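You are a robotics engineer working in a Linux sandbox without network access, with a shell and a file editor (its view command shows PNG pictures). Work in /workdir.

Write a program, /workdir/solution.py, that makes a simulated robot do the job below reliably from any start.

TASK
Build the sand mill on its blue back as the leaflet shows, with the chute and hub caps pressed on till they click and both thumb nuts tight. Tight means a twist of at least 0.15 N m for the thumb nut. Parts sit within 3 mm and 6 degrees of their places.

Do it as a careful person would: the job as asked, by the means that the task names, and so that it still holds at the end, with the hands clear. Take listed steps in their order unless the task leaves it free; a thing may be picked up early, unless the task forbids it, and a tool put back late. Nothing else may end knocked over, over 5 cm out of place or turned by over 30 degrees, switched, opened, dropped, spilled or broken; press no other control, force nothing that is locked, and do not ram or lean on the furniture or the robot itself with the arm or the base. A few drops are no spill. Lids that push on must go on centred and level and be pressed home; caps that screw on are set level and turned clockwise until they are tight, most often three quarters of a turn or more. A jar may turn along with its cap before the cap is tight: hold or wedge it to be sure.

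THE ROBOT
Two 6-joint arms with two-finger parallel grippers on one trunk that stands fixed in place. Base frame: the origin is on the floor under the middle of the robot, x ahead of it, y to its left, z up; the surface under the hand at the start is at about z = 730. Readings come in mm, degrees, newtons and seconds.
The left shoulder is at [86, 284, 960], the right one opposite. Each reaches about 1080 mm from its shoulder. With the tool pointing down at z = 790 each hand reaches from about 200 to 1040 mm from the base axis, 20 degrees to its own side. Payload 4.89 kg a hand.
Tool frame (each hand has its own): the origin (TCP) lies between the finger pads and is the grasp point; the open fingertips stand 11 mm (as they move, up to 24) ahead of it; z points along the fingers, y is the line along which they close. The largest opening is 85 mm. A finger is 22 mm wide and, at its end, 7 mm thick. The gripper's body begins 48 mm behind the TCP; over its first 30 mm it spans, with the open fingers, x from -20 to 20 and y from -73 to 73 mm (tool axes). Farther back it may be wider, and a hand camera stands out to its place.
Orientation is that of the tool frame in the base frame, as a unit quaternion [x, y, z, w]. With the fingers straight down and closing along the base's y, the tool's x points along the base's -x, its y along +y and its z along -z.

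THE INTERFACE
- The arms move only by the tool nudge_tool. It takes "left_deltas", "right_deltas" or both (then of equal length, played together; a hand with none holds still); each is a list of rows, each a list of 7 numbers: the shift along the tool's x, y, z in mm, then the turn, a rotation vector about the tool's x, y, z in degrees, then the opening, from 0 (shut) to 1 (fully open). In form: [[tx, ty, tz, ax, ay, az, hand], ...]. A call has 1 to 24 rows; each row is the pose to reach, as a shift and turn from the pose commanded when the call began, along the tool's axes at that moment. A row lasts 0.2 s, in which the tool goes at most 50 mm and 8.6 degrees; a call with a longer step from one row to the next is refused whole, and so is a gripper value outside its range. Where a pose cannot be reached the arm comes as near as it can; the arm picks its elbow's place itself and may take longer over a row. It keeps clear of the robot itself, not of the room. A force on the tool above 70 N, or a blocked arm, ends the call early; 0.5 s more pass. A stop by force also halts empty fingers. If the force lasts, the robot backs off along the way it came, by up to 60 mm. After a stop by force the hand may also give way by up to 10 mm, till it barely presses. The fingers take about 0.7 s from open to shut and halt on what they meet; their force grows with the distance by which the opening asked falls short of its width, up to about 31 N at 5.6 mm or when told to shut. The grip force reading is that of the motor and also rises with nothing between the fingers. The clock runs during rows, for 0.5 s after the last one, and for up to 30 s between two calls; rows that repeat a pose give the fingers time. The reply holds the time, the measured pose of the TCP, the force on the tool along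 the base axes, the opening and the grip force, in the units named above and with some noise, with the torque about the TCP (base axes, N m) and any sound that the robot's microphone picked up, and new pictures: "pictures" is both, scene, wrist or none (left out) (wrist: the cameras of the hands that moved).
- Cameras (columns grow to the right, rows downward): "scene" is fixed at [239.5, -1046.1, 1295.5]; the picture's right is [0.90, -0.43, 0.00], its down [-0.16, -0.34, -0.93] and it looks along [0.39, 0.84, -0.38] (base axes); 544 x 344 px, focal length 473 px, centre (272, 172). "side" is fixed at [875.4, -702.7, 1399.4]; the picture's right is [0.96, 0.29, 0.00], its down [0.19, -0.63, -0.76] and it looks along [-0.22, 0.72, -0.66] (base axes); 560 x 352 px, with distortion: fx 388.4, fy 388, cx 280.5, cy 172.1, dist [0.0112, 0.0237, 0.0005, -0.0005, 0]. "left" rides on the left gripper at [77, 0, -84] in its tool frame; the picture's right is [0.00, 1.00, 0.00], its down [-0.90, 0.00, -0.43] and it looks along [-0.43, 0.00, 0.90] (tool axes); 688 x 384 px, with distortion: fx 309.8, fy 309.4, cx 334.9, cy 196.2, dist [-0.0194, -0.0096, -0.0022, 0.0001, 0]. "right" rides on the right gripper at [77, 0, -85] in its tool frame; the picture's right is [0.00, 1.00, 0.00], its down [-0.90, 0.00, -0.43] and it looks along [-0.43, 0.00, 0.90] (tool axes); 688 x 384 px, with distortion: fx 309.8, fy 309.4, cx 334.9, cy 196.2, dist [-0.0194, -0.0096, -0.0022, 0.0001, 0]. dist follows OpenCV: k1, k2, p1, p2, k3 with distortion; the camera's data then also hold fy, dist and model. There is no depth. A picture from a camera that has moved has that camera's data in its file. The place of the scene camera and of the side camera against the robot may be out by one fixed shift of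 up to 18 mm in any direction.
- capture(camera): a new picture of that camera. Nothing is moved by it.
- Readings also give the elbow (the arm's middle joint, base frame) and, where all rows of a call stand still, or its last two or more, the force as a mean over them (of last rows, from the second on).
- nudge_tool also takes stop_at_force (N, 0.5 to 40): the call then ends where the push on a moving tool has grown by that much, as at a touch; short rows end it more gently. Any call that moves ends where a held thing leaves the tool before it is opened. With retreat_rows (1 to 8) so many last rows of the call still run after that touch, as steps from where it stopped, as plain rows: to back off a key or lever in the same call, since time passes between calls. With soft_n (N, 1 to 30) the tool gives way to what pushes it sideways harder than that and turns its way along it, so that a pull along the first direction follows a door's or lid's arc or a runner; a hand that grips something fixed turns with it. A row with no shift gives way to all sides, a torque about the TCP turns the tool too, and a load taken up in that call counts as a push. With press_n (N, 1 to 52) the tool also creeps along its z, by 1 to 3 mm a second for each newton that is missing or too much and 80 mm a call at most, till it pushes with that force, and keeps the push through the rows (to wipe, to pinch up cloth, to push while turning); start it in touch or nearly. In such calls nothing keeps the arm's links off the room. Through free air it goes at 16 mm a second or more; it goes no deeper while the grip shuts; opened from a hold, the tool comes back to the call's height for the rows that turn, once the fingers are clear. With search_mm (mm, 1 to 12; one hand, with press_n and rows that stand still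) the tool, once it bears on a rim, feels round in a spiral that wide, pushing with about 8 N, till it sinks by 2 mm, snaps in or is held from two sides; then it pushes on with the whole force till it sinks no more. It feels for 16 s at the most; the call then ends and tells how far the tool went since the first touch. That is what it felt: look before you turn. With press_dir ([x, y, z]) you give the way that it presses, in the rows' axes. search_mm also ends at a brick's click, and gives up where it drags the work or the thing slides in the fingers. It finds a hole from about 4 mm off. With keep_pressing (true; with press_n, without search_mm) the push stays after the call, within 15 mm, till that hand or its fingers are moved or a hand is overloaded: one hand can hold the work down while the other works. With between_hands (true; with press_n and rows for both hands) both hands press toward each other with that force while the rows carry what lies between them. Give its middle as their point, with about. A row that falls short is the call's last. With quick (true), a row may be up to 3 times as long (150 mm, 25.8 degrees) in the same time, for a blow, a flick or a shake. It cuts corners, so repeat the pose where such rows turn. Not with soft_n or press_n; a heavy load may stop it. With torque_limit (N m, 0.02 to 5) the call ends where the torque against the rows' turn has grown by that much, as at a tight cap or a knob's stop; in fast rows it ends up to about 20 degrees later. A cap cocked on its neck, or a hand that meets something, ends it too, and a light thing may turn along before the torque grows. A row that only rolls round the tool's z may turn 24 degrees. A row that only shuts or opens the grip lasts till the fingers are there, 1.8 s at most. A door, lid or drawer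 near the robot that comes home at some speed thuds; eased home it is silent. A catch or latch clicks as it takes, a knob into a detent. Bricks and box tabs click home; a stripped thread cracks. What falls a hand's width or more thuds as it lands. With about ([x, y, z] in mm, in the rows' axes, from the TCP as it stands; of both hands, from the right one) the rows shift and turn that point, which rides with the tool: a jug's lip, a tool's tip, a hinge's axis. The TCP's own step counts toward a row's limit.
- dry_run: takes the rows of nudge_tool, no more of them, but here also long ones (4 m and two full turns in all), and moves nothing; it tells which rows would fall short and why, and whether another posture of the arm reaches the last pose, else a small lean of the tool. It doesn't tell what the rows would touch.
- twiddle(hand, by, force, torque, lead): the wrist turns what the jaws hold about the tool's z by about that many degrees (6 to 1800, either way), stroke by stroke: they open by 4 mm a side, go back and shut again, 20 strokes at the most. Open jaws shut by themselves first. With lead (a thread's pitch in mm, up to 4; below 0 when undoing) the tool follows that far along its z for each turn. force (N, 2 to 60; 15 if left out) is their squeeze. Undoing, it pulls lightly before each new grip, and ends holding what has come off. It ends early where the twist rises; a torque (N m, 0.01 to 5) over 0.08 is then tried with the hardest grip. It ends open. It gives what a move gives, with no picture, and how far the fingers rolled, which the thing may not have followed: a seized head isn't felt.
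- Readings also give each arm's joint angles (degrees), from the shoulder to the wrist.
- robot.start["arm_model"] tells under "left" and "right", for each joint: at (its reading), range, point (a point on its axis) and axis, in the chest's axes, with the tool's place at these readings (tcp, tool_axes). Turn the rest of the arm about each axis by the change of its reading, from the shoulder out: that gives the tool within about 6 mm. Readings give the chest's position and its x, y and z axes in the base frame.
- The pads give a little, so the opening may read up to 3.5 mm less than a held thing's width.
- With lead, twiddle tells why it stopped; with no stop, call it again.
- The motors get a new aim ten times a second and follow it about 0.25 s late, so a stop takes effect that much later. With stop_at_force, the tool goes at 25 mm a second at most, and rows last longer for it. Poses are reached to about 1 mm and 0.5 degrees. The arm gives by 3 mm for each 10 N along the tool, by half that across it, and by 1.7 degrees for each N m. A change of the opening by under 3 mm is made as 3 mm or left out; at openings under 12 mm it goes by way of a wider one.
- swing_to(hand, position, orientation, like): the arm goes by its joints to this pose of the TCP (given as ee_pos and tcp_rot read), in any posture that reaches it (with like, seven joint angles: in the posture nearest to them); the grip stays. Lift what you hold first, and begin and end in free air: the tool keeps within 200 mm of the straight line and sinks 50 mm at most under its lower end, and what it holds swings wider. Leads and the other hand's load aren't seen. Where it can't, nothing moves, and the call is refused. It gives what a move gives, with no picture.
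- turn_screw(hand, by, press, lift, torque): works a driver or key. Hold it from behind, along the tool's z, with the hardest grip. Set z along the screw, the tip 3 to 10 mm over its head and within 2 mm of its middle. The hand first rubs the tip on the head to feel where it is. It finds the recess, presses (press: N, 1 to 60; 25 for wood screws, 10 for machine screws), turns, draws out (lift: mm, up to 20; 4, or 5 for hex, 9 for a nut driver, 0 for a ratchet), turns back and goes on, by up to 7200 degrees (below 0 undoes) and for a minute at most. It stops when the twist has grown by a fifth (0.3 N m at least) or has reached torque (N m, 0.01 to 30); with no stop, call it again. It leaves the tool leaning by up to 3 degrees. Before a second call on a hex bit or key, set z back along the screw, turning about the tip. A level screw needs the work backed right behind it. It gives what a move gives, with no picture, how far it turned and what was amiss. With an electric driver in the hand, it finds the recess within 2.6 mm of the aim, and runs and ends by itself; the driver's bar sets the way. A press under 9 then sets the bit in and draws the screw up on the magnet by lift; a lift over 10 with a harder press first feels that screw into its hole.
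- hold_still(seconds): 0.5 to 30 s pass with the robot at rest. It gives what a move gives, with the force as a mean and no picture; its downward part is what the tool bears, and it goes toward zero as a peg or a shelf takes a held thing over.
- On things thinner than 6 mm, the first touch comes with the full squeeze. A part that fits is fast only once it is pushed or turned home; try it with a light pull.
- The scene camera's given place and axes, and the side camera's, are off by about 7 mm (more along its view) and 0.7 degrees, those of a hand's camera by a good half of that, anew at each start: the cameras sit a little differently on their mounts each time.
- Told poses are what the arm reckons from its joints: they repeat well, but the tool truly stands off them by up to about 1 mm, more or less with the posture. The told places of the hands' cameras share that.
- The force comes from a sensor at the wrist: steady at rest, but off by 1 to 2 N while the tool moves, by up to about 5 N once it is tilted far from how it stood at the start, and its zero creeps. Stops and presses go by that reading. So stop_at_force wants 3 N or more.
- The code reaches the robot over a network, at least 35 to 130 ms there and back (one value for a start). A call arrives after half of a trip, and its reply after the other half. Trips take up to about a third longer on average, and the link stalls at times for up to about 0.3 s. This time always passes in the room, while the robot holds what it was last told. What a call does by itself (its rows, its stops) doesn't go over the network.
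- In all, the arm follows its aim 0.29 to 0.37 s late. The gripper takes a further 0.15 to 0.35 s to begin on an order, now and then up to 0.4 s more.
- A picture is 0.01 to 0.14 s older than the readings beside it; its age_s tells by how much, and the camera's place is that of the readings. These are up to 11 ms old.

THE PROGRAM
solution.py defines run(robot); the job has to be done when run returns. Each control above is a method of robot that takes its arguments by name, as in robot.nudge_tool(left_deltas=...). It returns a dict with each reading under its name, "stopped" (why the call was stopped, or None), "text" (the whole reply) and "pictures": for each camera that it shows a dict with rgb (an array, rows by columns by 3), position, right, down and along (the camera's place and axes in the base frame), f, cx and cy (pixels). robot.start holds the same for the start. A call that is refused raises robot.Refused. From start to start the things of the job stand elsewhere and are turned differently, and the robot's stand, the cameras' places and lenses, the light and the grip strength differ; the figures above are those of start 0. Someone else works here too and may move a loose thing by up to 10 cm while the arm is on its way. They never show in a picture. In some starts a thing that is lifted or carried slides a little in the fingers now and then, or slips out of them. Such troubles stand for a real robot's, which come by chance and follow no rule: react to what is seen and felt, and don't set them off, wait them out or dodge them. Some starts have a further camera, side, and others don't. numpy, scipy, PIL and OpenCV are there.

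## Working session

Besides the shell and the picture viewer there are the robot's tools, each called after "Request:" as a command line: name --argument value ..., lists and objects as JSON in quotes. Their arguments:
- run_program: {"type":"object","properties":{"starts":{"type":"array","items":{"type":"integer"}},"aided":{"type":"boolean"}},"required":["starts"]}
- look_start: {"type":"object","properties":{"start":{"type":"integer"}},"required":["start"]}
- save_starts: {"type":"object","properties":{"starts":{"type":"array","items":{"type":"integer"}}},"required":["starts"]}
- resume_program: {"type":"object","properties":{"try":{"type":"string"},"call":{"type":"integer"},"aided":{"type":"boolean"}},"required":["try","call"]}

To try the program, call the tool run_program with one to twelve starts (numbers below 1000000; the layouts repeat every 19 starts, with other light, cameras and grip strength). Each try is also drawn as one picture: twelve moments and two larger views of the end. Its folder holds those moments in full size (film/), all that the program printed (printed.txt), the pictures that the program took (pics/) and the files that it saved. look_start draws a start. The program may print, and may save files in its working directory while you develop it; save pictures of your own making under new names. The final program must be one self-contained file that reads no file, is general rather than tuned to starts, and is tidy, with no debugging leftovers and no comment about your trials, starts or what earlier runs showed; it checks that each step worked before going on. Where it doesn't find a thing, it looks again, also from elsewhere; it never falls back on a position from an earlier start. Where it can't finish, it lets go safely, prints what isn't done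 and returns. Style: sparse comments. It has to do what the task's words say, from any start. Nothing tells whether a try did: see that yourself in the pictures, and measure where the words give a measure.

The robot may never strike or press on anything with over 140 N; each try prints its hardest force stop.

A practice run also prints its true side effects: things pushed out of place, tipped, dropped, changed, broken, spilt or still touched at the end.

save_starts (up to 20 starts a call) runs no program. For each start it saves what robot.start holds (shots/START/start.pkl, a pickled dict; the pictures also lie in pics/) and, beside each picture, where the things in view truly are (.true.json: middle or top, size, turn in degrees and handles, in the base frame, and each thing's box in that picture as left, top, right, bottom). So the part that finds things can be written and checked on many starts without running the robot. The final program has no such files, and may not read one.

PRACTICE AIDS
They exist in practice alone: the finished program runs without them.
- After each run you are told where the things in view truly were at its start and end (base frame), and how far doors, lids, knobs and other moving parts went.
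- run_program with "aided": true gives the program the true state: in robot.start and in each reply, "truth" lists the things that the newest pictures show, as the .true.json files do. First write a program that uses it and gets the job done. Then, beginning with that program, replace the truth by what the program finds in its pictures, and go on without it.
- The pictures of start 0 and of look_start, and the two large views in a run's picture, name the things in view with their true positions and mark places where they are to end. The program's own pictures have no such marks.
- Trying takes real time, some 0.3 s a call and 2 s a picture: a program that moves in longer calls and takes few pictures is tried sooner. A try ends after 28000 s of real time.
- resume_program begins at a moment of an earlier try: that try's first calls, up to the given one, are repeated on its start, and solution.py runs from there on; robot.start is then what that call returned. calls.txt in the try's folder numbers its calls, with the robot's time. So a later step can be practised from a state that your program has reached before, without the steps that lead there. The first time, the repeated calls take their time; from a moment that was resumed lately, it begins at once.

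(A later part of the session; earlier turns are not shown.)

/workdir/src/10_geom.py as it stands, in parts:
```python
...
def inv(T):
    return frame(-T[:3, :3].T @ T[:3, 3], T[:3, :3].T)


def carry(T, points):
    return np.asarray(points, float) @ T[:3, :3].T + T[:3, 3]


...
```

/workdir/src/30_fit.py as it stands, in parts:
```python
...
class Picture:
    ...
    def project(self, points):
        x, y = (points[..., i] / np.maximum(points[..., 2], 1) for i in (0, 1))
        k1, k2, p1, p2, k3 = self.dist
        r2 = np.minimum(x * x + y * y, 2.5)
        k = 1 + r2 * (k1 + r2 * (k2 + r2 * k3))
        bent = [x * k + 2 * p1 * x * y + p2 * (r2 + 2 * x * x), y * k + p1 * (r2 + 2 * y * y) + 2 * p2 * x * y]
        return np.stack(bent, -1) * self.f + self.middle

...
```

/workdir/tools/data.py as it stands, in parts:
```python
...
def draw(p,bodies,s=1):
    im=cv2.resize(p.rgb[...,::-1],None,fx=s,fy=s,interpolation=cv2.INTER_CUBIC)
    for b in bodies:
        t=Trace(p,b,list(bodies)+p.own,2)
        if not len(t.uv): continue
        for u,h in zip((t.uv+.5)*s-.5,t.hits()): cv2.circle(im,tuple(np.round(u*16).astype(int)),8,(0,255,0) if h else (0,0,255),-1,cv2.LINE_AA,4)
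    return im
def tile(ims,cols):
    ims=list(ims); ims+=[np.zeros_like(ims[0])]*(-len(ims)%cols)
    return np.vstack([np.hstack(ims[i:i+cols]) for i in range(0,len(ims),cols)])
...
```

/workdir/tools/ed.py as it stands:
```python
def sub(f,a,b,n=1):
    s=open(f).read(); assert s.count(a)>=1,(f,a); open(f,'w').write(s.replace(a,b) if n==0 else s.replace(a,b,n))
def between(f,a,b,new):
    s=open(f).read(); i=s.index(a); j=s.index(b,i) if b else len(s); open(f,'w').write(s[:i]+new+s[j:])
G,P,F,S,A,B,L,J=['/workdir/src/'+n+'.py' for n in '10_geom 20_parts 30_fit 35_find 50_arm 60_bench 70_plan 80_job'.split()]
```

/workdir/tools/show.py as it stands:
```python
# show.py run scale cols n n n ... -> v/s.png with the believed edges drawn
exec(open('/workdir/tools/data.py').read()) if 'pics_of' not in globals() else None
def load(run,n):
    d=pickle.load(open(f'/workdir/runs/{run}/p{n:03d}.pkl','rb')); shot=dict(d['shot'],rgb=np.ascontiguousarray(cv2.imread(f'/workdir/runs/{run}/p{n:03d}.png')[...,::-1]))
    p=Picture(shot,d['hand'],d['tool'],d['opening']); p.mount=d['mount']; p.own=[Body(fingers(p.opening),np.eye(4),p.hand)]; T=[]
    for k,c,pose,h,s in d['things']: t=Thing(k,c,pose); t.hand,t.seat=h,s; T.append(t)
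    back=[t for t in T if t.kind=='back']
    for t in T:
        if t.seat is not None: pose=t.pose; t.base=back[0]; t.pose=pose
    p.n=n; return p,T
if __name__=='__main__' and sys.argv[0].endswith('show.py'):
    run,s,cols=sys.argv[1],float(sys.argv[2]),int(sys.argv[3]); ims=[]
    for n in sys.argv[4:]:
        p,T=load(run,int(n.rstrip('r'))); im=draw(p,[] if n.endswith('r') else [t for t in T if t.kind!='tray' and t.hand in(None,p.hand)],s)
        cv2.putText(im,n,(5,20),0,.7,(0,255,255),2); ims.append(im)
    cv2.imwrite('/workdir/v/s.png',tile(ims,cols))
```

```bash
cd /workdir; grep -n "STEP\|PRINT" runs/016_start57/dev.txt | head; awk '/STEP 2/{f=1} f' runs/016_start57/dev.txt | cut -c1-230 | head -40; grep -n "" runs/016_start57/calls_dev.txt | awk -F'[: ]' '$2>=95 && $2<=112' | cut -c1-260
```

```text
21:[43 t71 r81] STEP 0 axle None
43:[65 t103 r121] STEP 1 axle None
66:[87 t135 r159] STEP 2 axle None
75:[95 t148 r173] PRINT Trying again: the axle slipped out of the hand.
78:[96 t149 r175] STEP 2 axle None
93:[133 t192 r227] PRINT Trying again: the part was not found.
95:[135 t194 r229] STEP 2 axle None
108:[168 t234 r276] PRINT Trying again: the part was not found.
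110:[170 t236 r277] STEP 2 axle None
123:[203 t276 r325] PRINT Trying again: the part was not found.
[87 t135 r159] STEP 2 axle None
[87 t135 r159]  plan l axle 0.2 lean 0 head -7/4 0.0s
[87 t135 r159] inspect l stand[677.1 339.3 734.   90.2] [677.1 339.3 788.8  26.6]
[89 t138 r163]   fit shows p32 stand [-0.2 -0.2  0.   0.   0.  -0. ] s0.83  
[89 t138 r163]  = True
[89 t138 r163]  plan l axle 0.2 lean 0 head -7/4 0.0s
[89 t138 r163] reach_for l stand[677.2 339.1 734.   90.2] [677.2 339.1 788.8  32. ] 22
[92 t142 r166]   fit shows p33 stand [0.2 0.4 0.  0.  0.  0. ] s0.87  
[93 t145 r168]  = True
[95 t148 r173] PRINT Trying again: the axle slipped out of the hand.
[95 t148 r173] recover True
[96 t149 r175]  ! stopped in row 3 (left hand): the held thing left the tool; the commanded pose is now the measured one
[96 t149 r175] STEP 2 axle None
[96 t149 r175] survey ((-52.99 263.50 340) (-52.99 263.50 250))
[100 t152 r179]   missing [('axle', None)]
[100 t152 r179] survey ((0 290 330) (0 120 380))
[104 t156 r185]   missing [('axle', None)]
[104 t156 r185] survey ((0 -290 330) (0 -120 380))
[109 t162 r192]   missing [('axle', None)]
[109 t162 r192] survey ((-70 320 250) (60 320 250))
[114 t168 r199]   missing [('axle', None)]
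[114 t168 r199] survey ((-70 -320 250) (60 -320 250))
[119 t174 r206]   missing [('axle', None)]
[119 t174 r206] survey ((120 330 380) (-60 130 250) (40 130 280))
[126 t182 r216]   missing [('axle', None)]
[126 t182 r216] survey ((120 -330 380) (-60 -130 250) (40 -130 280))
[133 t192 r227]   missing [('axle', None)]
[133 t192 r227] PRINT Trying again: the part was not found.
[133 t192 r227] recover True
[135 t194 r229] STEP 2 axle None
[135 t194 r229] survey ((0 -290 330) (0 -120 380))
[139 t198 r235]   missing [('axle', None)]
[139 t198 r235] survey ((0 290 330) (0 120 380))
[144 t204 r243]   missing [('axle', None)]
[144 t204 r243] survey ((-70 -320 250) (60 -320 250))
[149 t210 r250]   missing [('axle', None)]
[149 t210 r250] survey ((-70 320 250) (60 320 250))
[154 t216 r257]   missing [('axle', None)]
[154 t216 r257] survey ((120 -330 380) (-60 -130 250) (40 -130 280))
[161 t225 r266]   missing [('axle', None)]
62:95 t147.8 l 4r [  0.  -0. -20.  -0.  -0.   0.   0.]  -> [676.7, 338.9, 809.2] F[0.2, -0.2, 2.7] T[0.02, 0.02, -0.02] w0.0 j6 -19.7 
63:96 t148.7 l 3r [  0.1  -0.1 -30.3   0.   -0.    0.    0. ]  -> [676.6, 339.8, 838.4] F[0.2, 0.3, -0.4] T[-0.05, 0.02, -0.01] w0.0 j6 -19.8 stopped in row 3 (left hand): the held thing left the tool; the commanded pose is now the measured one
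64:97 t150.4 l 5r [  68.2  -10.9 -111.1   -0.2   -0.2   -7.2    1. ]  -> [608.5, 346.8, 949.6] F[0.1, 0.0, -0.3] T[0.0, 0.0, 0.0] w85.2 j6 -14.0 
65:99 t151.9 l 4r [-39.1   1.   80.9   0.   -0.    0.    1. ]  -> [647.7, 342.6, 869.1] F[0.2, 0.3, 0.1] T[-0.05, 0.04, 0.0] w85.2 j6 -13.1 
66:101 t153.7 l 4r [-10.2  33.9 -71.8  -0.   -0.1  -3.3   1. ]  -> [661.4, 375.3, 940.3] F[0.3, 0.0, -0.2] T[-0.01, 0.03, -0.01] w85.2 j6 -12.7 
67:103 t155.7 l 6r [ -11.4 -147.8  -45.1   -0.     0.1   13.5    1. ]  -> [662.1, 226.4, 985.7] F[-0.1, 0.0, -0.1] T[-0.02, -0.02, 0.0] w85.2 j6 -12.1 
68:105 t157.8 l 6r [107.4 127.    5.9   0.1  -0.  -13.6   1. ]  -> [599.1, 380.3, 979.8] F[0.4, 0.1, -0.1] T[-0.02, 0.05, 0.0] w85.2 j6 -14.6 
69:106 t159.7 r 6r [-155.4   -0.7   36.1    0.    -0.     0.     1. ]  -> [726.7, -224.1, 943.5] F[-0.1, 0.0, 1.3] T[-0.03, -0.02, 0.0] w85.2 j6 -11.2 
70:108 t161.6 r 6r [-10.3 149.5 -45.4   0.   -0.1 -11.9   1. ]  -> [694.3, -77.5, 988.6] F[0.1, -0.3, 1.2] T[0.02, 0.02, 0.0] w85.2 j6 -10.4 
71:110 t164.2 r 8r [ 192.4 -112.5    9.6   -0.    -0.2   11.8    1. ]  -> [578.7, -267.7, 979.5] F[0.3, 1.0, 0.5] T[-0.14, 0.05, 0.01] w85.2 j6 -14.5 
72:111 t165.9 l 5r [-24.1  16.4 111.1  -0.2  -0.1  -1.6   1. ]  -> [623.6, 395.2, 868.8] F[0.0, 0.1, -0.6] T[-0.01, 0.0, 0.0] w85.2 j6 -14.1 
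```

```bash
cd /workdir && awk '/STEP 1/{f=1} f' runs/016_start59/dev.txt | cut -c1-200 | head -56
```

```text
[52 t83 r101] STEP 1 axle None
[52 t83 r101]  plan l axle 0.1 lean 0 head -3/-4 0.0s
[52 t83 r101] inspect l stand[670.2 344.9 734.   94.9] [670.2 344.9 788.8   0. ]
[54 t86 r105]   fit shows p23 stand [0.6 0.9 0.  0.  0.  0. ] s0.84  
[54 t86 r105]  = True
[54 t86 r105]  plan l axle 0.1 lean 0 head -3/-4 0.0s
[54 t86 r105] reach_for l stand[669.2 345.5 734.   94.9] [669.2 345.5 788.8  22.6] 22
[57 t90 r109]   fit shows p24 stand [0.3 0.2 0.  0.  0.  0. ] s0.83  
[58 t93 r111]  = True
[63 t101 r124]   ~inhand p25 steel axle [-0.6 -0.5 28.6] tilt 0 believed [ 0.  0. 29.] 0
[63 t101 r124]  held p25 [-0.2  0.   0.2 -0.2 -1.6  0. ] s0.46/85  w6.1
[63 t101 r124]  fit fit_back p25 back [-0.3 -0.   0.   0.   0.   0. ] s0.94/509 axle s0.82/68
[66 t106 r131]   ~inhand p26 steel axle [-0.5 -0.7 28.4] tilt 2 believed [-0.2  0.  29.2] 0
[66 t106 r131]  fit line_up p26 back [0.2 0.2 0.  0.  0.  0. ] s0.87/391 axle [-0.  -0.2 -0.  -0.6  0.   0. ] s0.52/85 axle s0.99/68
[69 t110 r137]   ~inhand p27 steel axle [-0.6  0.2 28.8] tilt 2 believed [-0.2  0.  29.3] 0
[69 t110 r137]  fit line_up p27 back [ 0.2 -0.1  0.   0.   0.   0.1] s0.85/356 axle [ 0.   0.1  0.   0.  -0.1  0. ] s0.49/70 axle s0.99/68
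[69 t110 r137]  held p27 [ 2.5 -0.2 -4.  -0.2 -7.6 -0.1] s0.57/72  w6.1
[72 t114 r142]   ~inhand p28 steel axle [-0.2 -0.2 28.7] tilt 10 believed [ 2.4 -0.2 25.3] 0
[72 t114 r142]  fit line_up p28 back [-0.1  0.1  0.   0.   0.  -0.1] s0.88/381 axle [ 0.2 -0.   0.  -0.1 -0.2  0.2] s0.53/75 axle s0.74/68
[75 t117 r147]   ~inhand p29 steel axle [-0.5  0.1 28.4] tilt 10 believed [ 2.4 -0.2 25.3] 0
[75 t117 r147]  fit line_up p29 back [-0.5  1.1  0.   0.   0.  -0. ] s0.91/369 axle [-0.   0.1  0.   0.   0.  -0. ] s0.49/65 axle s0.68/68
[75 t117 r147]  held p29 [ 0.3 -0.   0.   0.1  0.6  0. ] s0.54/72  w6.1
[75 t117 r147] feel
[79 t136 r178]   ~true p30 sand mill back [738.0, 22.0, 762.0] yaw 39.0 tilt 0 [730.0, 794.0]
[79 t136 r178]   ~inhand p30 steel axle [-1.3 -0.4 27.9] tilt 7 believed [ 2.8 -0.2 25.3] 0
[79 t136 r178]   ~true p30 steel axle [723.0, 59.0, 761.0] yaw -111.0 tilt 0 [735.0, 787.0]
[79 t136 r178]  fit line_up p30 back [-0.2  1.2  0.   0.   0.  -0.8] s0.86/363 axle [ 0.   0.1 -0.  -0.1  0.1 -0. ] s0.56/62 axle s0.37/68
[82 t139 r182]   ~inhand p31 steel axle [-0.5 -0.7 28.2] tilt 7 believed [ 3.  -0.2 25.3] 0
[82 t139 r182]  fit line_up p31 back [ 0.2  0.6  0.   0.   0.  -0.1] s0.94/385 axle [-0.  -0.  -0.  -0.2  0.1 -0. ] s0.52/73 axle s0.71/68
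[85 t142 r186]   ~inhand p32 steel axle [-0.6 -0.3 28.1] tilt 7 believed [ 3.1 -0.2 25.3] 0
[85 t142 r186]  fit line_up p32 back [-0.3 -0.1  0.   0.   0.  -0. ] s0.90/379 axle [ 0.3  1.4  0.1  0.6 -0.2  0.1] s0.65/68 axle s0.63/68
[88 t145 r191]   ~inhand p33 steel axle [-0.9 -0.3 28.6] tilt 6 believed [ 4.2 -0.3 25.4] 0
[88 t145 r191]  fit line_up p33 back [ 0.2  0.   0.   0.   0.  -0.1] s0.92/381 axle [ 0.5  1.6  0.1  1.  -0.4  0.1] s0.64/66 axle s0.59/68
[90 t146 r193]   ~inhand p34 steel axle [-0.6 -0.1 28.4] tilt 5 believed [ 5.4 -0.3 25.5] 0
[90 t146 r193]  fit line_up p34 back [0.1 0.3 0.  0.  0.  0. ] s0.89/383 axle [ 0.4  1.4  0.1  0.8 -0.3  0.1] s0.75/65 axle s0.56/68
[93 t149 r197]   ~inhand p35 steel axle [-0.5 -0.2 28.1] tilt 5 believed [ 6.5 -0.3 25.6] 0
[93 t149 r197]  fit line_up p35 back [-0.1 -0.7  0.   0.   0.   0.2] s0.92/379 axle [ 0.4  1.2  0.1  0.7 -0.4  0.2] s0.70/66 axle s0.69/68
[93 t149 r197] feel
[97 t169 r225]   ~true p36 sand mill back [730.0, 29.0, 762.0] yaw 39.0 tilt 0 [730.0, 794.0]
[97 t169 r225]   ~inhand p36 steel axle [ 1.5 -0.6 27.2] tilt 24 believed [ 7.4 -0.4 25.6] 1
[97 t169 r225]   ~true p36 steel axle [715.0, 67.0, 761.0] yaw -112.0 tilt 0 [735.0, 787.0]
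[97 t169 r225]  fit line_up p36 back [-2.3  0.9  0.   0.   0.  -0.5] s0.55/385 axle [ 0.3  0.1 -0.  -0.1 -0.3  0.2] s0.55/69 axle s0.18/68
[97 t169 r225]  fit fit_back p36 back [-2.4  1.1  0.   0.   0.  -0.6] s0.59/386 axle s0.26/68
[100 t172 r230]   ~inhand p37 steel axle [ 1.8  0.3 27.1] tilt 24 believed [ 7.6 -0.3 25.6] 0
[100 t172 r230]  fit line_up p37 back [-0.1  0.3  0.   0.   0.   0. ] s0.57/384 axle [ 0.1 -0.1 -0.1 -0.6  0.   0.1] s0.57/70 axle s0.10/68
[100 t172 r230]  fit fit_back p37 back [-0.1  2.5  0.   0.   0.   0.1] s0.57/374 axle s0.15/68
[103 t175 r234]   ~inhand p38 steel axle [ 1.9  0.1 26.9] tilt 24 believed [ 7.7 -0.2 25.7] 0
[103 t175 r234]  held p38 [ 0.3  0.1  0.1  0.1 -0.1  0.2] s0.73/73  w6.1
[103 t175 r234]  fit fit_back p38 back [0.  2.7 0.  0.  0.  0.1] s0.68/507 axle s0.40/68
[105 t176 r238]   ~inhand p39 steel axle [ 1.8  0.1 27.4] tilt 18 believed [ 8.  -0.1 25.9] 7
[105 t176 r238]  fit fit_back p39 back [-0.6  4.9  0.   0.   0.   0.2] s0.65/673 axle s0.04/68
[105 t176 r239]  fit fit_back p39 back [ 0.  0.  0.  0.  0. -0.] s0.93/682 axle s0.76/68
[108 t183 r246]   ~inhand p40 steel axle [ 1.4 -0.2 26.9] tilt 24 believed [ 8.  -0.1 25.9] 0
[108 t183 r246]  fit line_up p40 back [ 0.7 -0.1  0.   0.   0.  -0. ] s0.86/380 axle [-0.  -0.2 -0.1 -0.5 -0.1  0.2] s0.74/74 axle s0.60/68
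[111 t185 r250]   ~inhand p41 steel axle [ 1.1  0.1 27.1] tilt 25 believed [ 8.  -0.2 26. ] 0
[111 t185 r250]  fit line_up p41 back [-0.3 -0.   0.   0.   0.   0. ] s0.86/367 axle [-0.1 -0.4 -0.1 -0.5  0.1  0.1] s0.56/73 axle s0.75/68
```

```bash
cd /workdir && awk '/STEP 3/{f=1} f' runs/016_start64/dev.txt | cut -c1-200 | head -24; head -20 runs/016_start64/dev.txt | cut -c1-200
```

```text
[145 t237 r271] STEP 3 chute pink
[145 t237 r274] make_way chute[ 813.3 -253.8  734.   -92.2] [876.7  87.2 735.  109.4]
[145 t237 r277]   plan l chute 15.7 lean 45 head 40/5 1.9s
[145 t237 r282]   plan r chute 10.2 None 5.3s
[145 t237 r282]  put_aside chute[ 813.3 -253.8  734.   -92.2] l [[ 805.7 -248.   734. ]
 [ 805.6 -250.2  734. ]
 [ 805.5 -252.4  734. ]
 ...
 [ 788.6 -264.7  767.7]
 [ 789.6 -267.2  767.7]
 [ 807.2 -260.1  767.7]]
[145 t237 r285]    plan l chute 15.7 lean 45 head 40/5 2.2s
[145 t237 r290]    plan r chute 10.2 None 5.4s
[145 t237 r290]   inspect l chute[ 813.3 -253.8  734.   -92.2] [ 803.3 -253.5  769.    -2.2]
[146 t261 r305]    ! left hand out of reach, approached as far as the arm can: row 12 (row 12: the arm would meet the other arm; short by 28.0 mm and 2.0 degrees)
[147 t261 r306]     missing [('nut', 'yellow')]
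[147 t261 r306]     fit shows p53 chute [-0.2  0.9  0.   0.   0.   0.3] s0.94 l0.85 
[147 t261 r306]    = True
[147 t261 r308]    plan l chute 15.7 lean 45 head 40/5 1.9s
[147 t261 r313]    plan r chute 10.3 None 5.1s
[147 t261 r313]   reach_for l chute[ 814.2 -253.7  734.   -91.9] [ 804.2 -253.4  769.    -1.9] 30
[148 t269 r318]    ! left hand out of reach, approached as far as the arm can: row 1 (row 1: the arm would meet the other arm; short by 30.0 mm and 2.0 degrees)
[149 t270 r319]    ! left hand out of reach, approached as far as the arm can: row 1 (row 1: the arm would meet the other arm; short by 4.0 mm and 0.0 degrees)
[150 t270 r321]     fit shows p54 chute [ 0.2 -0.3  0.   0.   0.  -0.3] s0.96 l0.85 
[0 t0 r0] find_back
[2 t0 r4] survey ((0 -290 330) (0 -120 380) (0 120 380) (0 290 330))
[3 t3 r5]  calibrate r
[5 t6 r9]    fit fit_back p3 back [ 0.   0.9  0.   0.   0.  -0. ] s0.64/1138
[12 t17 r20]    fit calibrate p7 back [ 4.7 -1.7  0.   0.   0.   0.1] s0.96/4478
[17 t26 r29]  calibrate l
[19 t31 r33]    fit fit_back p10 back [-0.  0.  0.  0.  0. -0.] s0.61/1088
[26 t42 r46]    fit calibrate p14 back [ 4.7 -1.7  0.   0.   0.   0.4] s0.95/4200
[30 t48 r61]   new tray[ 858.7 -178.6  730.    88. ] tray[868.7 416.4 730.   91. ] stand[773.1 389.8 734.   91. ] stand[773.3 439.8 734.   91. ] stand[773.4 489.8 734.   91. ] wheel[1057.1  454.7  730
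[30 t48 r61]   missing [('chute', 'pink'), ('nut', 'yellow')]
[30 t48 r61] survey ((0 290 330) (0 120 380))
[34 t58 r69]   missing [('chute', 'pink'), ('nut', 'yellow')]
[34 t58 r69] survey ((0 -290 330) (0 -120 380))
[39 t66 r78]   missing [('chute', 'pink'), ('nut', 'yellow')]
[39 t66 r78] survey ((-70 320 250) (60 320 250))
[44 t73 r86]   missing [('chute', 'pink'), ('nut', 'yellow')]
[44 t73 r86] survey ((-70 -320 250) (60 -320 250))
[49 t81 r94]   new leaflet[1122.5  139.3  729.2    5.9] chute[ 813.3 -253.8  734.   -92.2]
[49 t81 r94]   missing [('nut', 'yellow')]
[49 t81 r94] survey ((120 330 380) (-60 130 250) (40 130 280))
```

```bash
cd /workdir && cat > tools/crop.py <<'E'
# crop.py run scale cols w h n.. : crops round the fingertips (or cx,cy given as n:cx:cy); nr = raw
exec(open('/workdir/tools/data.py').read()); exec(open('/workdir/tools/show.py').read())
s,cols,w,h=float(sys.argv[2]),int(sys.argv[3]),int(sys.argv[4]),int(sys.argv[5]); ims=[]; run=sys.argv[1]
for a in sys.argv[6:]:
    if a[0]=='@': run=a[1:]; continue
    n,*c=a.split(':'); p,T=load(run,int(n.rstrip('r'))); im=draw(p,[] if n.endswith('r') else [t for t in T if t.kind!='tray' and t.hand in(None,p.hand)],s)
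    c=np.array(c,float) if c else p.project(carry(inv(p.mount),[0,0,35.]))
    x,y=np.clip(c-[w/2,h/2],0,p.size-[w,h]); im=im[int(y*s):int(y*s)+int(h*s),int(x*s):int(x*s)+int(w*s)].copy()
    cv2.putText(im,n,(5,20),0,.7,(0,255,255),2); ims.append(im)
cv2.imwrite('/workdir/v/s.png',tile(ims,cols))
E
python3 tools/crop.py 016_start59 3 6 100 150 25r 26r 27r 25 26 27 @016_start57 27r 28r 29r @016_start64 30r 31r 32r; grep -h "held p" runs/016_start{57,61,64}/dev.txt | head -9 | cut -c1-120
```

```text
[54 t88 r102]  held p22 [-0.2  0.1  0.2 -0.5 -1.2  0. ] s0.65/85  w6.0
[76 t120 r142]  held p28 [-0.1  0.1  0.2 -0.4 -1.   0. ] s0.68/85  w6.0
[60 t101 r116]  held p25 [ 0.  -0.1  0.3 -0.4 -1.4 -0. ] s0.94/82  w5.9
[82 t135 r153]  held p31 [-0.3  0.2  0.1  0.5 -1.2  0. ] s0.94/69  w5.9
[104 t170 r192]  held p37 [-0.   0.3  0.   0.4 -0.2  0. ] s0.84/68  w5.9
[127 t209 r237]  held p43 [-0.8 -0.   0.9 -0.4 -0.4 -0.2] s0.80/193 l0.85 w16.0
[153 t256 r289]  held p49 [-0.5 -0.   1.   0.1 -0.4  0.1] s0.82/499 l0.85 w51.1
[159 t265 r302]  held p51 [ 0.1 -0.  -0.1  1.2  0.2  7.6] s0.78/512 l0.82 w50.0
[175 t292 r329]  held p55 [-0.2 -0.1  0.   0.3 -0.1  0.2] s0.81/515 l0.82 w51.1
```

View /workdir/v/s.png

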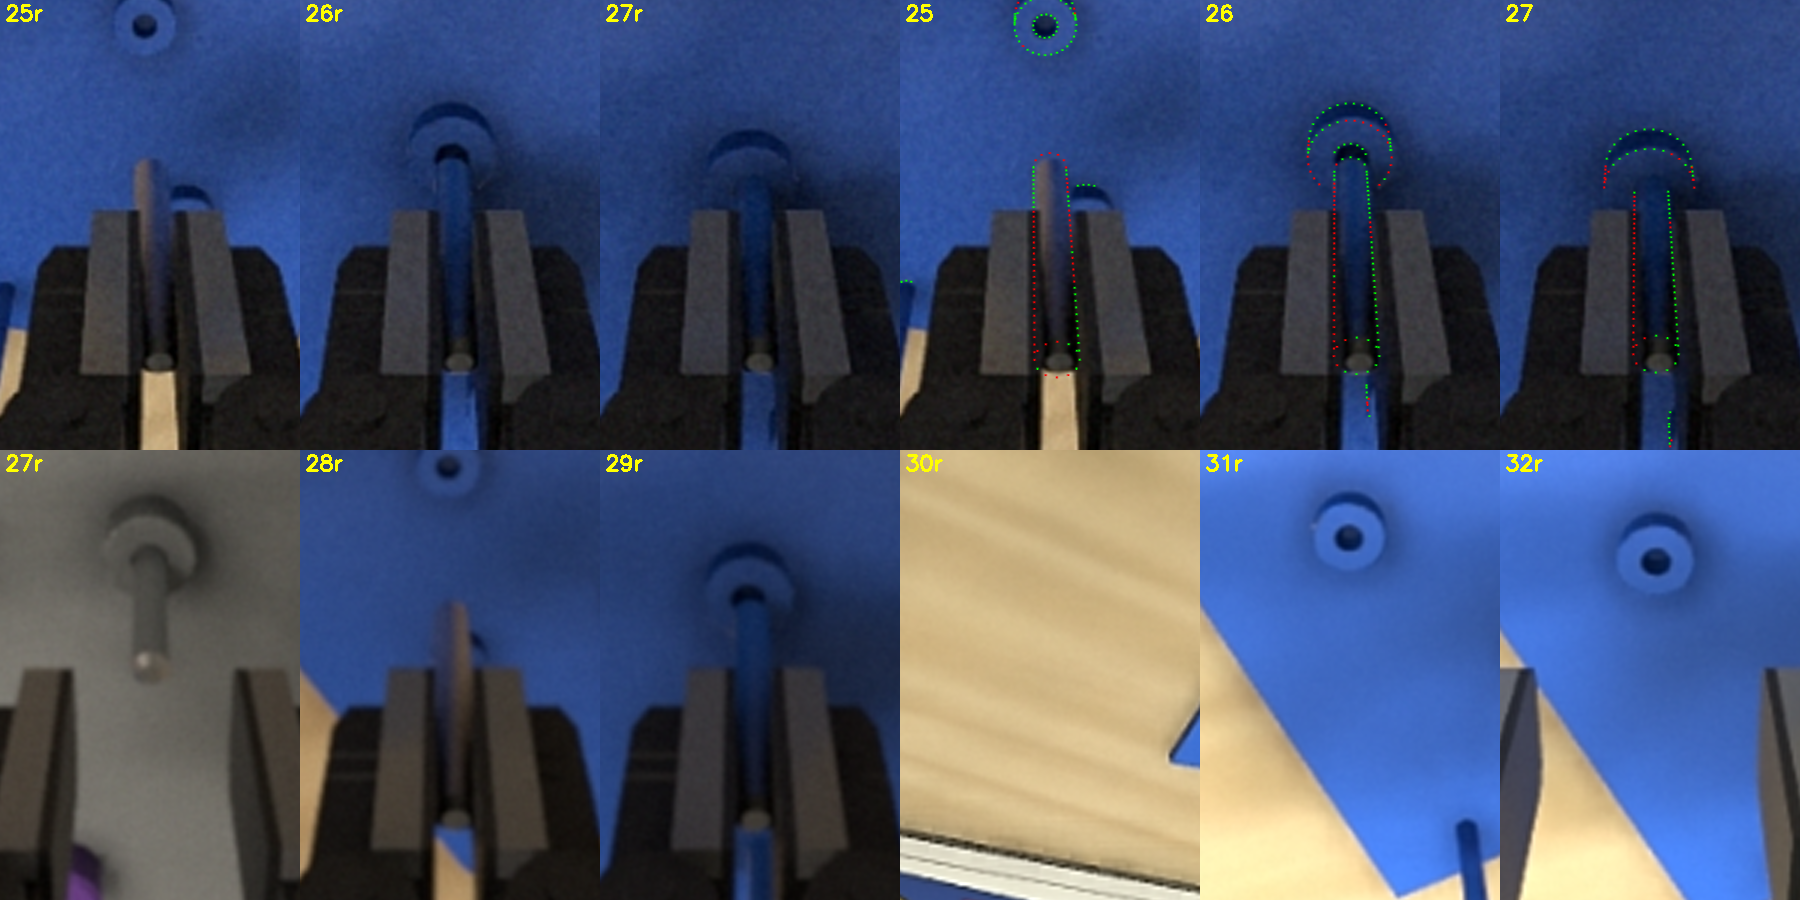

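```bash
cd /workdir && grep -h "inhand" runs/016_start61/dev.txt | cut -c1-140 | awk '{k=$6 $7; if (k!=p) print; p=k}' | head -20; awk '/STEP 9/{f=1} f' runs/016_start61/dev.txt | grep -v "inhand\|= True\|plan \|fit fit_back\|shows" | sed 's/ axle s[0-9./]*//g; s/ \(chute\|hopper\|foot\) s[0-9./]*//g' | cut -c1-170 | head -120
```

```text
[60 t101 r116]   ~inhand p25 steel axle [-0.2  0.7 29. ] tilt 0 believed [ 0.  0. 29.] 0
[127 t209 r237]   ~inhand p43 sand chute [11.2 -3.4 24.3] tilt 0 believed [12.2 -3.2 23.9] 0
[153 t256 r289]   ~inhand p49 red paddle wheel [-0.8  0.2 18.9] tilt 0 believed [ 0.4 -0.  18.3] 0
[175 t292 r329]   ~inhand p55 yellow paddle wheel [-0.8  0.2 17.9] tilt 1 believed [ 0.  -0.  18.3] 0
[197 t327 r369]   ~inhand p61 green paddle wheel [ 0.6  0.6 18.8] tilt 0 believed [ 0.  -0.  18.3] 0
[220 t366 r410]   ~inhand p67 sand hopper [-9.7 -0.1 14.5] tilt 0 believed [-8.9  0.  14.3] 0
[243 t408 r451]   ~inhand p73 mill foot [-0.8  8.2 26.7] tilt 0 believed [ 0.   8.  26.5] 0
[271 t452 r499]   ~inhand p81 cross bar [22.5 -1.8 18.7] tilt 0 believed [22.6 -1.8 19. ] 0
[293 t488 r538]   ~inhand p87 thumb nut [-0.7 -0.5 19.4] tilt 1 believed [ 0.  -0.  19.9] 0
[499 t887 r1935]   ~inhand p130 hub cap [ 0.3  0.7 26.1] tilt 0 believed [ 0.  0. 27.] 0
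[260 t431 r480] STEP 9 bar white
[260 t431 r480] inspect r bar[ 810.3 -163.   742.   -90.7] [ 822.3 -162.1  766.8    0. ]
[262 t435 r483] reach_for r bar[ 808.4 -162.2  741.9  -89.4] [ 820.3 -160.4  766.7 -137.6] 30
[271 t452 r499]  held p81 [ 0.3  0.1 -0.4 -0.   0.1  0.2] s0.80/631 l0.31 w14.8
[274 t456 r504]  fit line_up p82 back [ 0.4 -0.5  0.   0.   0.   0.1] s0.98/193 bar [ 0.   0.   0.   0.1 -0.  -0. ] s0.80/631
[277 t461 r511]  fit line_up p83 back [-0.2  0.2  0.   0.   0.  -0.1] s0.92/210 bar [ 0.   0.  -0.   0.1 -0.1 -0. ] s0.83/607
[277 t461 r511]  let_go at [ 0.3 -0.  46.1  0.  -0.2  0.2]
[279 t464 r515] confirm r bar[763.1  74.1 776.   39.1]
[282 t467 r518]    ~true p84 cross bar [762.0, 62.0, 781.0] yaw 40.0 tilt 4 [773.0, 790.0]
[282 t467 r519]   fit confirm p84 bar [-0.   0.  -0.   0.1  0.1  0.1] s0.86 l0.26 seat error [ 0.1 -0.  -1.7  0.3  3.6  0.4]
[282 t467 r519] STEP 10 nut yellow
[282 t467 r519] inspect r nut[ 767.1 -217.8  734.    31.9] [ 767.1 -217.8  761.4  -76. ]
[284 t472 r523] reach_for r nut[ 767.  -218.   734.    31.9] [ 767.  -218.   761.4 -114. ] 38
[293 t488 r539]  held p87 [-0.2  0.1  0.1  0.2  1.2 -0. ] s0.68/131 l0.79 w25.2
[296 t492 r545]  fit line_up p88 back [ 0.1 -0.3  0.   0.   0.  -0.1] s0.67/349 nut [-0.  -0.  -0.  -0.1  0.2  0. ] s0.68/131 bar s0.91/230
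[299 t496 r552]  fit line_up p89 back [0.2 0.1 0.  0.  0.  0.1] s0.65/350 nut [-0.1  0.   0.   0.2  0.6 -0. ] s0.74/131 bar s0.88/220
[299 t496 r552]  let_go at [-31.   88.   57.5   0.5   0.6 -15.2]
[301 t500 r556] confirm r nut[682.9 123.1 787.5  24.2]
[303 t501 r559]    ~true p90 thumb nut [683.0, 123.0, 795.0] yaw 81.0 tilt 0 [788.0, 803.0]
[303 t501 r559]   fit confirm p90 nut [-0.3  0.   0.3  0.1  0.6 -0. ] s0.73 l0.77 seat error [-0.4 -0.   0.5  0.1  0.6 -0. ]
[303 t501 r559] tighten nut[682.6 123.  788.1  24.1]
[308 t511 r568]   fit find_nut p92 back [-0.1  0.   0.   0.   0.   0. ] s0.99/177 bar s0.85/828 nut s0.72/131
[311 t522 r598]   press 8 330 -> z812.8 j6 164.8 F[-1.4 -2.   7.7] Tz 0.02 w25.9 
[317 t536 r634]   press 8 330 -> z812.9 j6 165.1 F[-1.4 -1.6  7.5] Tz 0.03 w26.5 
[323 t552 r676]   press 8 330 -> z812.6 j6 165.0 F[-1.2 -1.5  7.8] Tz 0.03 w26.5 
[329 t568 r741]   press 8 330 -> z812.6 j6 164.9 F[-1.4 -1.2  7.4] Tz 0.03 w25.9 
[335 t582 r803]   press 8 330 -> z812.4 j6 165.0 F[-1.3 -1.3  7.2] Tz 0.03 w25.6 
[343 t605 r907]   press 8 330 -> z812.2 j6 165.2 F[-1.5 -1.1  7.5] Tz 0.02 w25.2 
[350 t623 r969]   press 8 330 -> z812.5 j6 27.0 F[ 0.2 -0.4  1. ] Tz -0.11 w25.2 stopped in row 8 (right hand): the torque grew by 
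[350 t623 r969]  nip_up r nut[683.5 123.2 787.8  24.3] 0.00
[351 t624 r977]    press 11 5 -> z812.3 j6 31.4 F[-2.3 -2.  11.8] Tz 0.06 w25.2 
[352 t624 r978]     ~true p93 cross bar [761.0, 62.0, 782.0] yaw 39.0 tilt 0 [776.0, 788.0]
[352 t624 r978]     ~true p93 thumb nut [684.0, 124.0, 789.0] yaw 72.0 tilt 0 [782.0, 797.0]
[352 t624 r979]    fit nip_up p93 back [-0.9  0.4  0.   0.   0.  -0.5] s0.67/335 bar s0.77/279 nut s0.93/83
[353 t627 r989]    press 11 5 -> z812.2 j6 36.7 F[-1.9 -1.8 11.4] Tz 0.09 w25.2 
[354 t627 r990]     ~true p94 steel axle [749.0, 112.0, 761.0] yaw -110.0 tilt 0 [735.0, 787.0]
[354 t627 r991]    fit nip_up p94 back [ 0.2  0.1  0.   0.   0.  -0.2] s0.73/259 bar s0.81/262 nut s0.89/84
[355 t629 r1001]    press 11 5 -> z812.1 j6 41.5 F[-1.7 -1.9 10.8] Tz 0.13 w25.2 
[356 t629 r1003]    fit nip_up p95 back [0.6 0.  0.  0.  0.  0. ] s0.92/218 bar s0.82/329 nut s0.89/84
[357 t631 r1013]    press 11 5 -> z812.0 j6 46.4 F[-0.1  0.3 10.4] Tz 0.15 w25.2 
[358 t631 r1016]    fit nip_up p96 back [-0.  -0.   0.   0.   0.  -0.2] s0.94/203 bar s0.85/334 nut s0.88/86
[359 t633 r1026]    press 11 5 -> z811.8 j6 51.4 F[-0.2 -0.  10.5] Tz 0.17 w25.2 
[360 t633 r1028]     ~true p97 mill foot [831.0, -12.0, 755.0] yaw 38.0 tilt 0 [735.0, 776.0]
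[360 t633 r1029]    fit nip_up p97 back [-1.1 -0.3  0.   0.   0.  -0.6] s0.96/189 bar s0.81/321 nut s0.85/91
[361 t635 r1039]    press 11 5 -> z811.7 j6 56.5 F[-0.4 -0.8 10.6] Tz 0.19 w25.2 
[362 t635 r1041]     ~true p98 sand mill back [761.0, 71.0, 762.0] yaw 36.0 tilt 0 [730.0, 794.0]
[362 t635 r1041]     ~true p98 cross bar [758.0, 58.0, 782.0] yaw 36.0 tilt 0 [776.0, 788.0]
[362 t635 r1041]     ~true p98 steel axle [748.0, 108.0, 761.0] yaw -114.0 tilt 0 [735.0, 787.0]
[362 t635 r1041]     ~true p98 red paddle wheel [748.0, 109.0, 758.0] yaw 85.0 tilt 0 [743.0, 773.0]
[362 t635 r1041]     ~true p98 steel axle [758.0, 51.0, 761.0] yaw -114.0 tilt 0 [735.0, 787.0]
[362 t635 r1041]     ~true p98 yellow paddle wheel [758.0, 52.0, 758.0] yaw -144.0 tilt 0 [743.0, 773.0]
[362 t635 r1041]     ~true p98 steel axle [809.0, 24.0, 761.0] yaw -114.0 tilt 0 [735.0, 787.0]
[362 t635 r1041]     ~true p98 green paddle wheel [809.0, 25.0, 758.0] yaw -144.0 tilt 0 [743.0, 773.0]
[362 t635 r1041]     ~true p98 mill foot [825.0, -18.0, 755.0] yaw 36.0 tilt 0 [735.0, 776.0]
[362 t635 r1041]     ~true p98 sand chute [713.0, 80.0, 752.0] yaw 35.0 tilt 0 [735.0, 769.0]
[362 t635 r1041]    fit nip_up p98 back [-3.9 -1.5  0.   0.   0.  -2.5] s0.95/150 bar s0.87/297 nut s0.89/89
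[363 t638 r1051]    press 11 5 -> z811.6 j6 61.4 F[-0.1 -0.6 10.5] Tz 0.17 w25.2 
[364 t638 r1053]     ~true p99 sand mill back [757.0, 66.0, 762.0] yaw 32.0 tilt 0 [730.0, 794.0]
[364 t638 r1053]     ~true p99 cross bar [753.0, 54.0, 782.0] yaw 32.0 tilt 0 [776.0, 788.0]
[364 t638 r1053]     ~true p99 steel axle [747.0, 105.0, 761.0] yaw -118.0 tilt 0 [735.0, 787.0]
[364 t638 r1053]     ~true p99 red paddle wheel [746.0, 105.0, 758.0] yaw 81.0 tilt 0 [743.0, 773.0]
[364 t638 r1053]     ~true p99 steel axle [753.0, 47.0, 761.0] yaw -118.0 tilt 0 [735.0, 787.0]
[364 t638 r1053]     ~true p99 yellow paddle wheel [752.0, 48.0, 758.0] yaw -148.0 tilt 0 [743.0, 773.0]
[364 t638 r1053]     ~true p99 steel axle [802.0, 17.0, 761.0] yaw -118.0 tilt 0 [735.0, 787.0]
[364 t638 r1053]     ~true p99 green paddle wheel [802.0, 17.0, 758.0] yaw -148.0 tilt 0 [743.0, 773.0]
[364 t638 r1053]     ~true p99 sand hopper [706.0, 149.0, 755.0] yaw 32.0 tilt 0 [735.0, 776.0]
[364 t638 r1053]     ~true p99 mill foot [814.0, -27.0, 755.0] yaw 32.0 tilt 0 [735.0, 776.0]
[364 t638 r1053]     ~true p99 sand chute [710.0, 79.0, 752.0] yaw 31.0 tilt 0 [735.0, 769.0]
[364 t638 r1053]    fit nip_up p99 back [-5.6 -1.5  0.   0.   0.  -3.9] s0.95/132 bar s0.88/291 nut s0.83/92
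[365 t640 r1063]    press 11 5 -> z811.5 j6 66.1 F[-0.2 -0.4 11.1] Tz 0.16 w25.2 
[366 t640 r1065]     ~true p100 sand mill back [753.0, 61.0, 762.0] yaw 28.0 tilt 0 [730.0, 794.0]
[366 t640 r1065]     ~true p100 cross bar [748.0, 49.0, 782.0] yaw 28.0 tilt 0 [776.0, 788.0]
[366 t640 r1065]     ~true p100 steel axle [745.0, 100.0, 761.0] yaw -121.0 tilt 0 [735.0, 787.0]
[366 t640 r1065]     ~true p100 red paddle wheel [745.0, 101.0, 758.0] yaw 77.0 tilt 0 [743.0, 773.0]
[366 t640 r1065]     ~true p100 steel axle [747.0, 42.0, 761.0] yaw -122.0 tilt 0 [735.0, 787.0]
[366 t640 r1065]     ~true p100 yellow paddle wheel [747.0, 43.0, 758.0] yaw -152.0 tilt 0 [743.0, 773.0]
[366 t640 r1065]     ~true p100 steel axle [795.0, 9.0, 761.0] yaw -122.0 tilt 0 [735.0, 787.0]
[366 t640 r1065]     ~true p100 green paddle wheel [794.0, 9.0, 758.0] yaw -152.0 tilt 0 [743.0, 773.0]
[366 t640 r1065]     ~true p100 sand hopper [708.0, 147.0, 755.0] yaw 28.0 tilt 0 [735.0, 776.0]
[366 t640 r1065]     ~true p100 mill foot [804.0, -36.0, 755.0] yaw 28.0 tilt 0 [735.0, 776.0]
[366 t640 r1065]     ~true p100 sand chute [707.0, 77.0, 752.0] yaw 27.0 tilt 0 [735.0, 769.0]
[366 t640 r1065]    fit nip_up p100 back [-6.3 -2.   0.   0.   0.  -3.8] s0.98/127 bar s0.91/286 nut s0.84/93
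[366 t640 r1065]   = 0.19
[374 t651 r1088]   fit find_nut p102 back [ 0.4 -0.3  0.   0.   0.   0. ] s0.98/186 bar s0.72/907 nut s0.41/131
[377 t657 r1101]   press 8 330 -> z813.8 j6 -158.0 F[ 0.  -0.5  1.1] Tz -0.1 w25.9 stopped in row 3 (right hand): the torque grew by 
[377 t657 r1101]  nip_up r nut[684.8 123.9 786.   12.6] 0.00
[378 t658 r1109]    press 11 5 -> z813.3 j6 -153.5 F[-2.5 -2.3 11.6] Tz 0.04 w25.2 
[379 t658 r1111]     ~true p103 sand mill back [751.0, 59.0, 762.0] yaw 26.0 tilt 0 [730.0, 794.0]
[379 t658 r1111]     ~true p103 cross bar [746.0, 47.0, 782.0] yaw 26.0 tilt 0 [776.0, 788.0]
[379 t658 r1111]     ~true p103 red paddle wheel [744.0, 99.0, 758.0] yaw 76.0 tilt 0 [743.0, 773.0]
[379 t658 r1111]     ~true p103 steel axle [745.0, 41.0, 761.0] yaw -123.0 tilt 0 [735.0, 787.0]
[379 t658 r1111]     ~true p103 yellow paddle wheel [745.0, 41.0, 758.0] yaw -154.0 tilt 0 [743.0, 773.0]
[379 t658 r1111]     ~true p103 steel axle [791.0, 6.0, 761.0] yaw -123.0 tilt 0 [735.0, 787.0]
[379 t658 r1111]     ~true p103 green paddle wheel [791.0, 6.0, 758.0] yaw -154.0 tilt 0 [743.0, 773.0]
[379 t658 r1111]     ~true p103 mill foot [800.0, -39.0, 755.0] yaw 26.0 tilt 0 [735.0, 776.0]
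[379 t658 r1111]    fit nip_up p103 back [-1.8 -0.4  0.   0.   0.  -1.2] s0.98/170 bar s0.83/739 nut s0.79/100
[380 t660 r1120]    press 11 5 -> z812.9 j6 -149.0 F[ 0.8 -1.6 10.2] Tz 0.17 w25.2 
[381 t660 r1122]     ~true p104 cross bar [744.0, 46.0, 782.0] yaw 25.0 tilt 0 [776.0, 788.0]
[381 t660 r1122]     ~true p104 steel axle [744.0, 98.0, 761.0] yaw -124.0 tilt 0 [735.0, 787.0]
[381 t660 r1122]     ~true p104 steel axle [743.0, 40.0, 761.0] yaw -125.0 tilt 0 [735.0, 787.0]
[381 t660 r1122]     ~true p104 yellow paddle wheel [743.0, 40.0, 758.0] yaw -155.0 tilt 0 [743.0, 773.0]
[381 t660 r1122]     ~true p104 steel axle [789.0, 4.0, 761.0] yaw -124.0 tilt 0 [735.0, 787.0]
[381 t660 r1122]     ~true p104 green paddle wheel [788.0, 4.0, 758.0] yaw -155.0 tilt 0 [743.0, 773.0]
[381 t660 r1122]     ~true p104 mill foot [796.0, -41.0, 755.0] yaw 25.0 tilt 0 [735.0, 776.0]
[381 t660 r1122]     ~true p104 sand chute [705.0, 76.0, 752.0] yaw 24.0 tilt 0 [735.0, 769.0]
[381 t660 r1123]    fit nip_up p104 back [-1.5 -0.3  0.   0.   0.  -1. ] s0.99/167 bar s0.82/719 nut s0.83/99
[382 t663 r1133]    press 11 5 -> z812.8 j6 -144.0 F[-0.8 -1.2 11.3] Tz 0.16 w25.2 
[383 t663 r1135]     ~true p105 sand mill back [746.0, 55.0, 762.0] yaw 22.0 tilt 0 [730.0, 794.0]
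[383 t663 r1135]     ~true p105 cross bar [740.0, 43.0, 782.0] yaw 22.0 tilt 0 [776.0, 788.0]
[383 t663 r1135]     ~true p105 steel axle [742.0, 94.0, 761.0] yaw -127.0 tilt 0 [735.0, 787.0]
[383 t663 r1135]     ~true p105 red paddle wheel [742.0, 95.0, 758.0] yaw 71.0 tilt 0 [743.0, 773.0]
[383 t663 r1135]     ~true p105 steel axle [738.0, 36.0, 761.0] yaw -128.0 tilt 0 [735.0, 787.0]
[383 t663 r1135]     ~true p105 yellow paddle wheel [738.0, 37.0, 758.0] yaw -158.0 tilt 0 [743.0, 773.0]
[383 t663 r1135]     ~true p105 steel axle [782.0, -2.0, 761.0] yaw -128.0 tilt 0 [735.0, 787.0]
[383 t663 r1135]     ~true p105 green paddle wheel [781.0, -2.0, 758.0] yaw -158.0 tilt 0 [743.0, 773.0]
[383 t663 r1135]     ~true p105 sand hopper [710.0, 145.0, 755.0] yaw 22.0 tilt 0 [735.0, 776.0]
[383 t663 r1135]     ~true p105 mill foot [786.0, -47.0, 755.0] yaw 22.0 tilt 0 [735.0, 776.0]
[383 t663 r1135]     ~true p105 sand chute [702.0, 75.0, 752.0] yaw 21.0 tilt 0 [735.0, 769.0]
[383 t663 r1135]    fit nip_up p105 back [-5.5 -1.6  0.   0.   0.  -3.5] s0.99/165 bar s0.46/649 nut s0.92/85
[384 t665 r1146]    press 11 5 -> z812.7 j6 -139.0 F[-0.8 -0.4 10.5] Tz 0.25 w25.2 
```

```bash
cd /workdir
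sed -n 21,30p runs/016_start64/dev.txt | cut -c1-200; python3 tools/show.py 016_start64 1.0 2 8 9 15 16; tail -32 runs/016_start61/dev.txt | grep -v "~true\|= True\|plan \|fit fit_back\|shows\|inhand" | sed 's/ axle s[0-9./]*//g; s/ \(chute\|hopper\|foot\) s[0-9./]*//g' | cut -c1-170
```

```text
[56 t92 r106]   missing [('nut', 'yellow')]
[56 t92 r106] survey ((120 -330 380) (-60 -130 250) (40 -130 280))
[63 t102 r118]   missing [('nut', 'yellow')]
[63 t102 r118] place_back
[63 t102 r120]   plan l back 5.6 lean 0 head -0/10 0.5s
[63 t102 r120]  inspect l back[906.7 135.7 729.2 100.9] [919.3 125.9 760.5  90. ]
[66 t111 r128]    missing [('nut', 'yellow')]
[66 t111 r128]    fit shows p31 back [-0.2  0.3  0.   0.   0.   0. ] s0.95 l0.90 
[66 t111 r128]   = True
[66 t111 r128]   plan l back 5.6 lean 0 head -0/10 0.3s
[534 t942 r2010] confirm l cap[752.   34.6 781.4   4.6]
[537 t945 r2014]   fit confirm p140 cap [ 0.   0.1  0.2 -0.2 -0.  -0. ] s0.76 l0.79 seat error [ 0.4  0.   0.7 -0.2 -0.  -0. ]
[537 t945 r2014] STEP 14 cap purple
[537 t945 r2016] inspect l cap[881.4 506.8 730.   -7.7] [880.8 510.8 762.3  63.4]
[539 t952 r2023] reach_for l cap[880.8 507.8 730.  -10.6] [880.5 511.8 762.3 -97.1] 31
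[548 t975 r2047]  held p143 [-0.3 -0.1  0.2  0.1  0.6 -0. ] s0.93/100 l0.83 w21.6
[551 t979 r2053]  fit line_up p144 back [-0.2  0.   0.   0.   0.  -0. ] s0.99/253 cap [-0.1  0.  -0.1 -0.2 -0.  -0. ] s0.88/101 bar s0.77/646 nut s0.79/131 nut s0.00/0 ca
[554 t982 r2063]  fit line_up p145 back [ 0.1 -0.1  0.   0.   0.   0.1] s0.97/253 cap [ 0.   0.1 -0.1 -0.1 -0.   0. ] s0.96/101 bar s0.79/627 nut s0.82/131 nut s0.00/0 ca
[555 t985 r2073] ! heard: snap
[555 t985 r2073]  press 14 0 -> z814.6 j6 -3.4 F[-1.9  1.4 11.1] Tz -0.02 w21.6 
[556 t986 r2080]  let_go at [  11.8  -66.    51.8    0.4   -0.2 -135.3]
[558 t990 r2085] confirm l cap[ 782.   -15.3  781.1 -130.5]
[560 t992 r2088]   fit confirm p146 cap [ 0.  -0.1  0.3  0.2 -0.  -0. ] s0.93 l0.79 seat error [-0.2 -0.   0.9  0.2 -0.  -0. ]
[560 t992 r2088] recover True
[564 t1000 r2095] PRINT END 0 left; t 1000 real 2095
```

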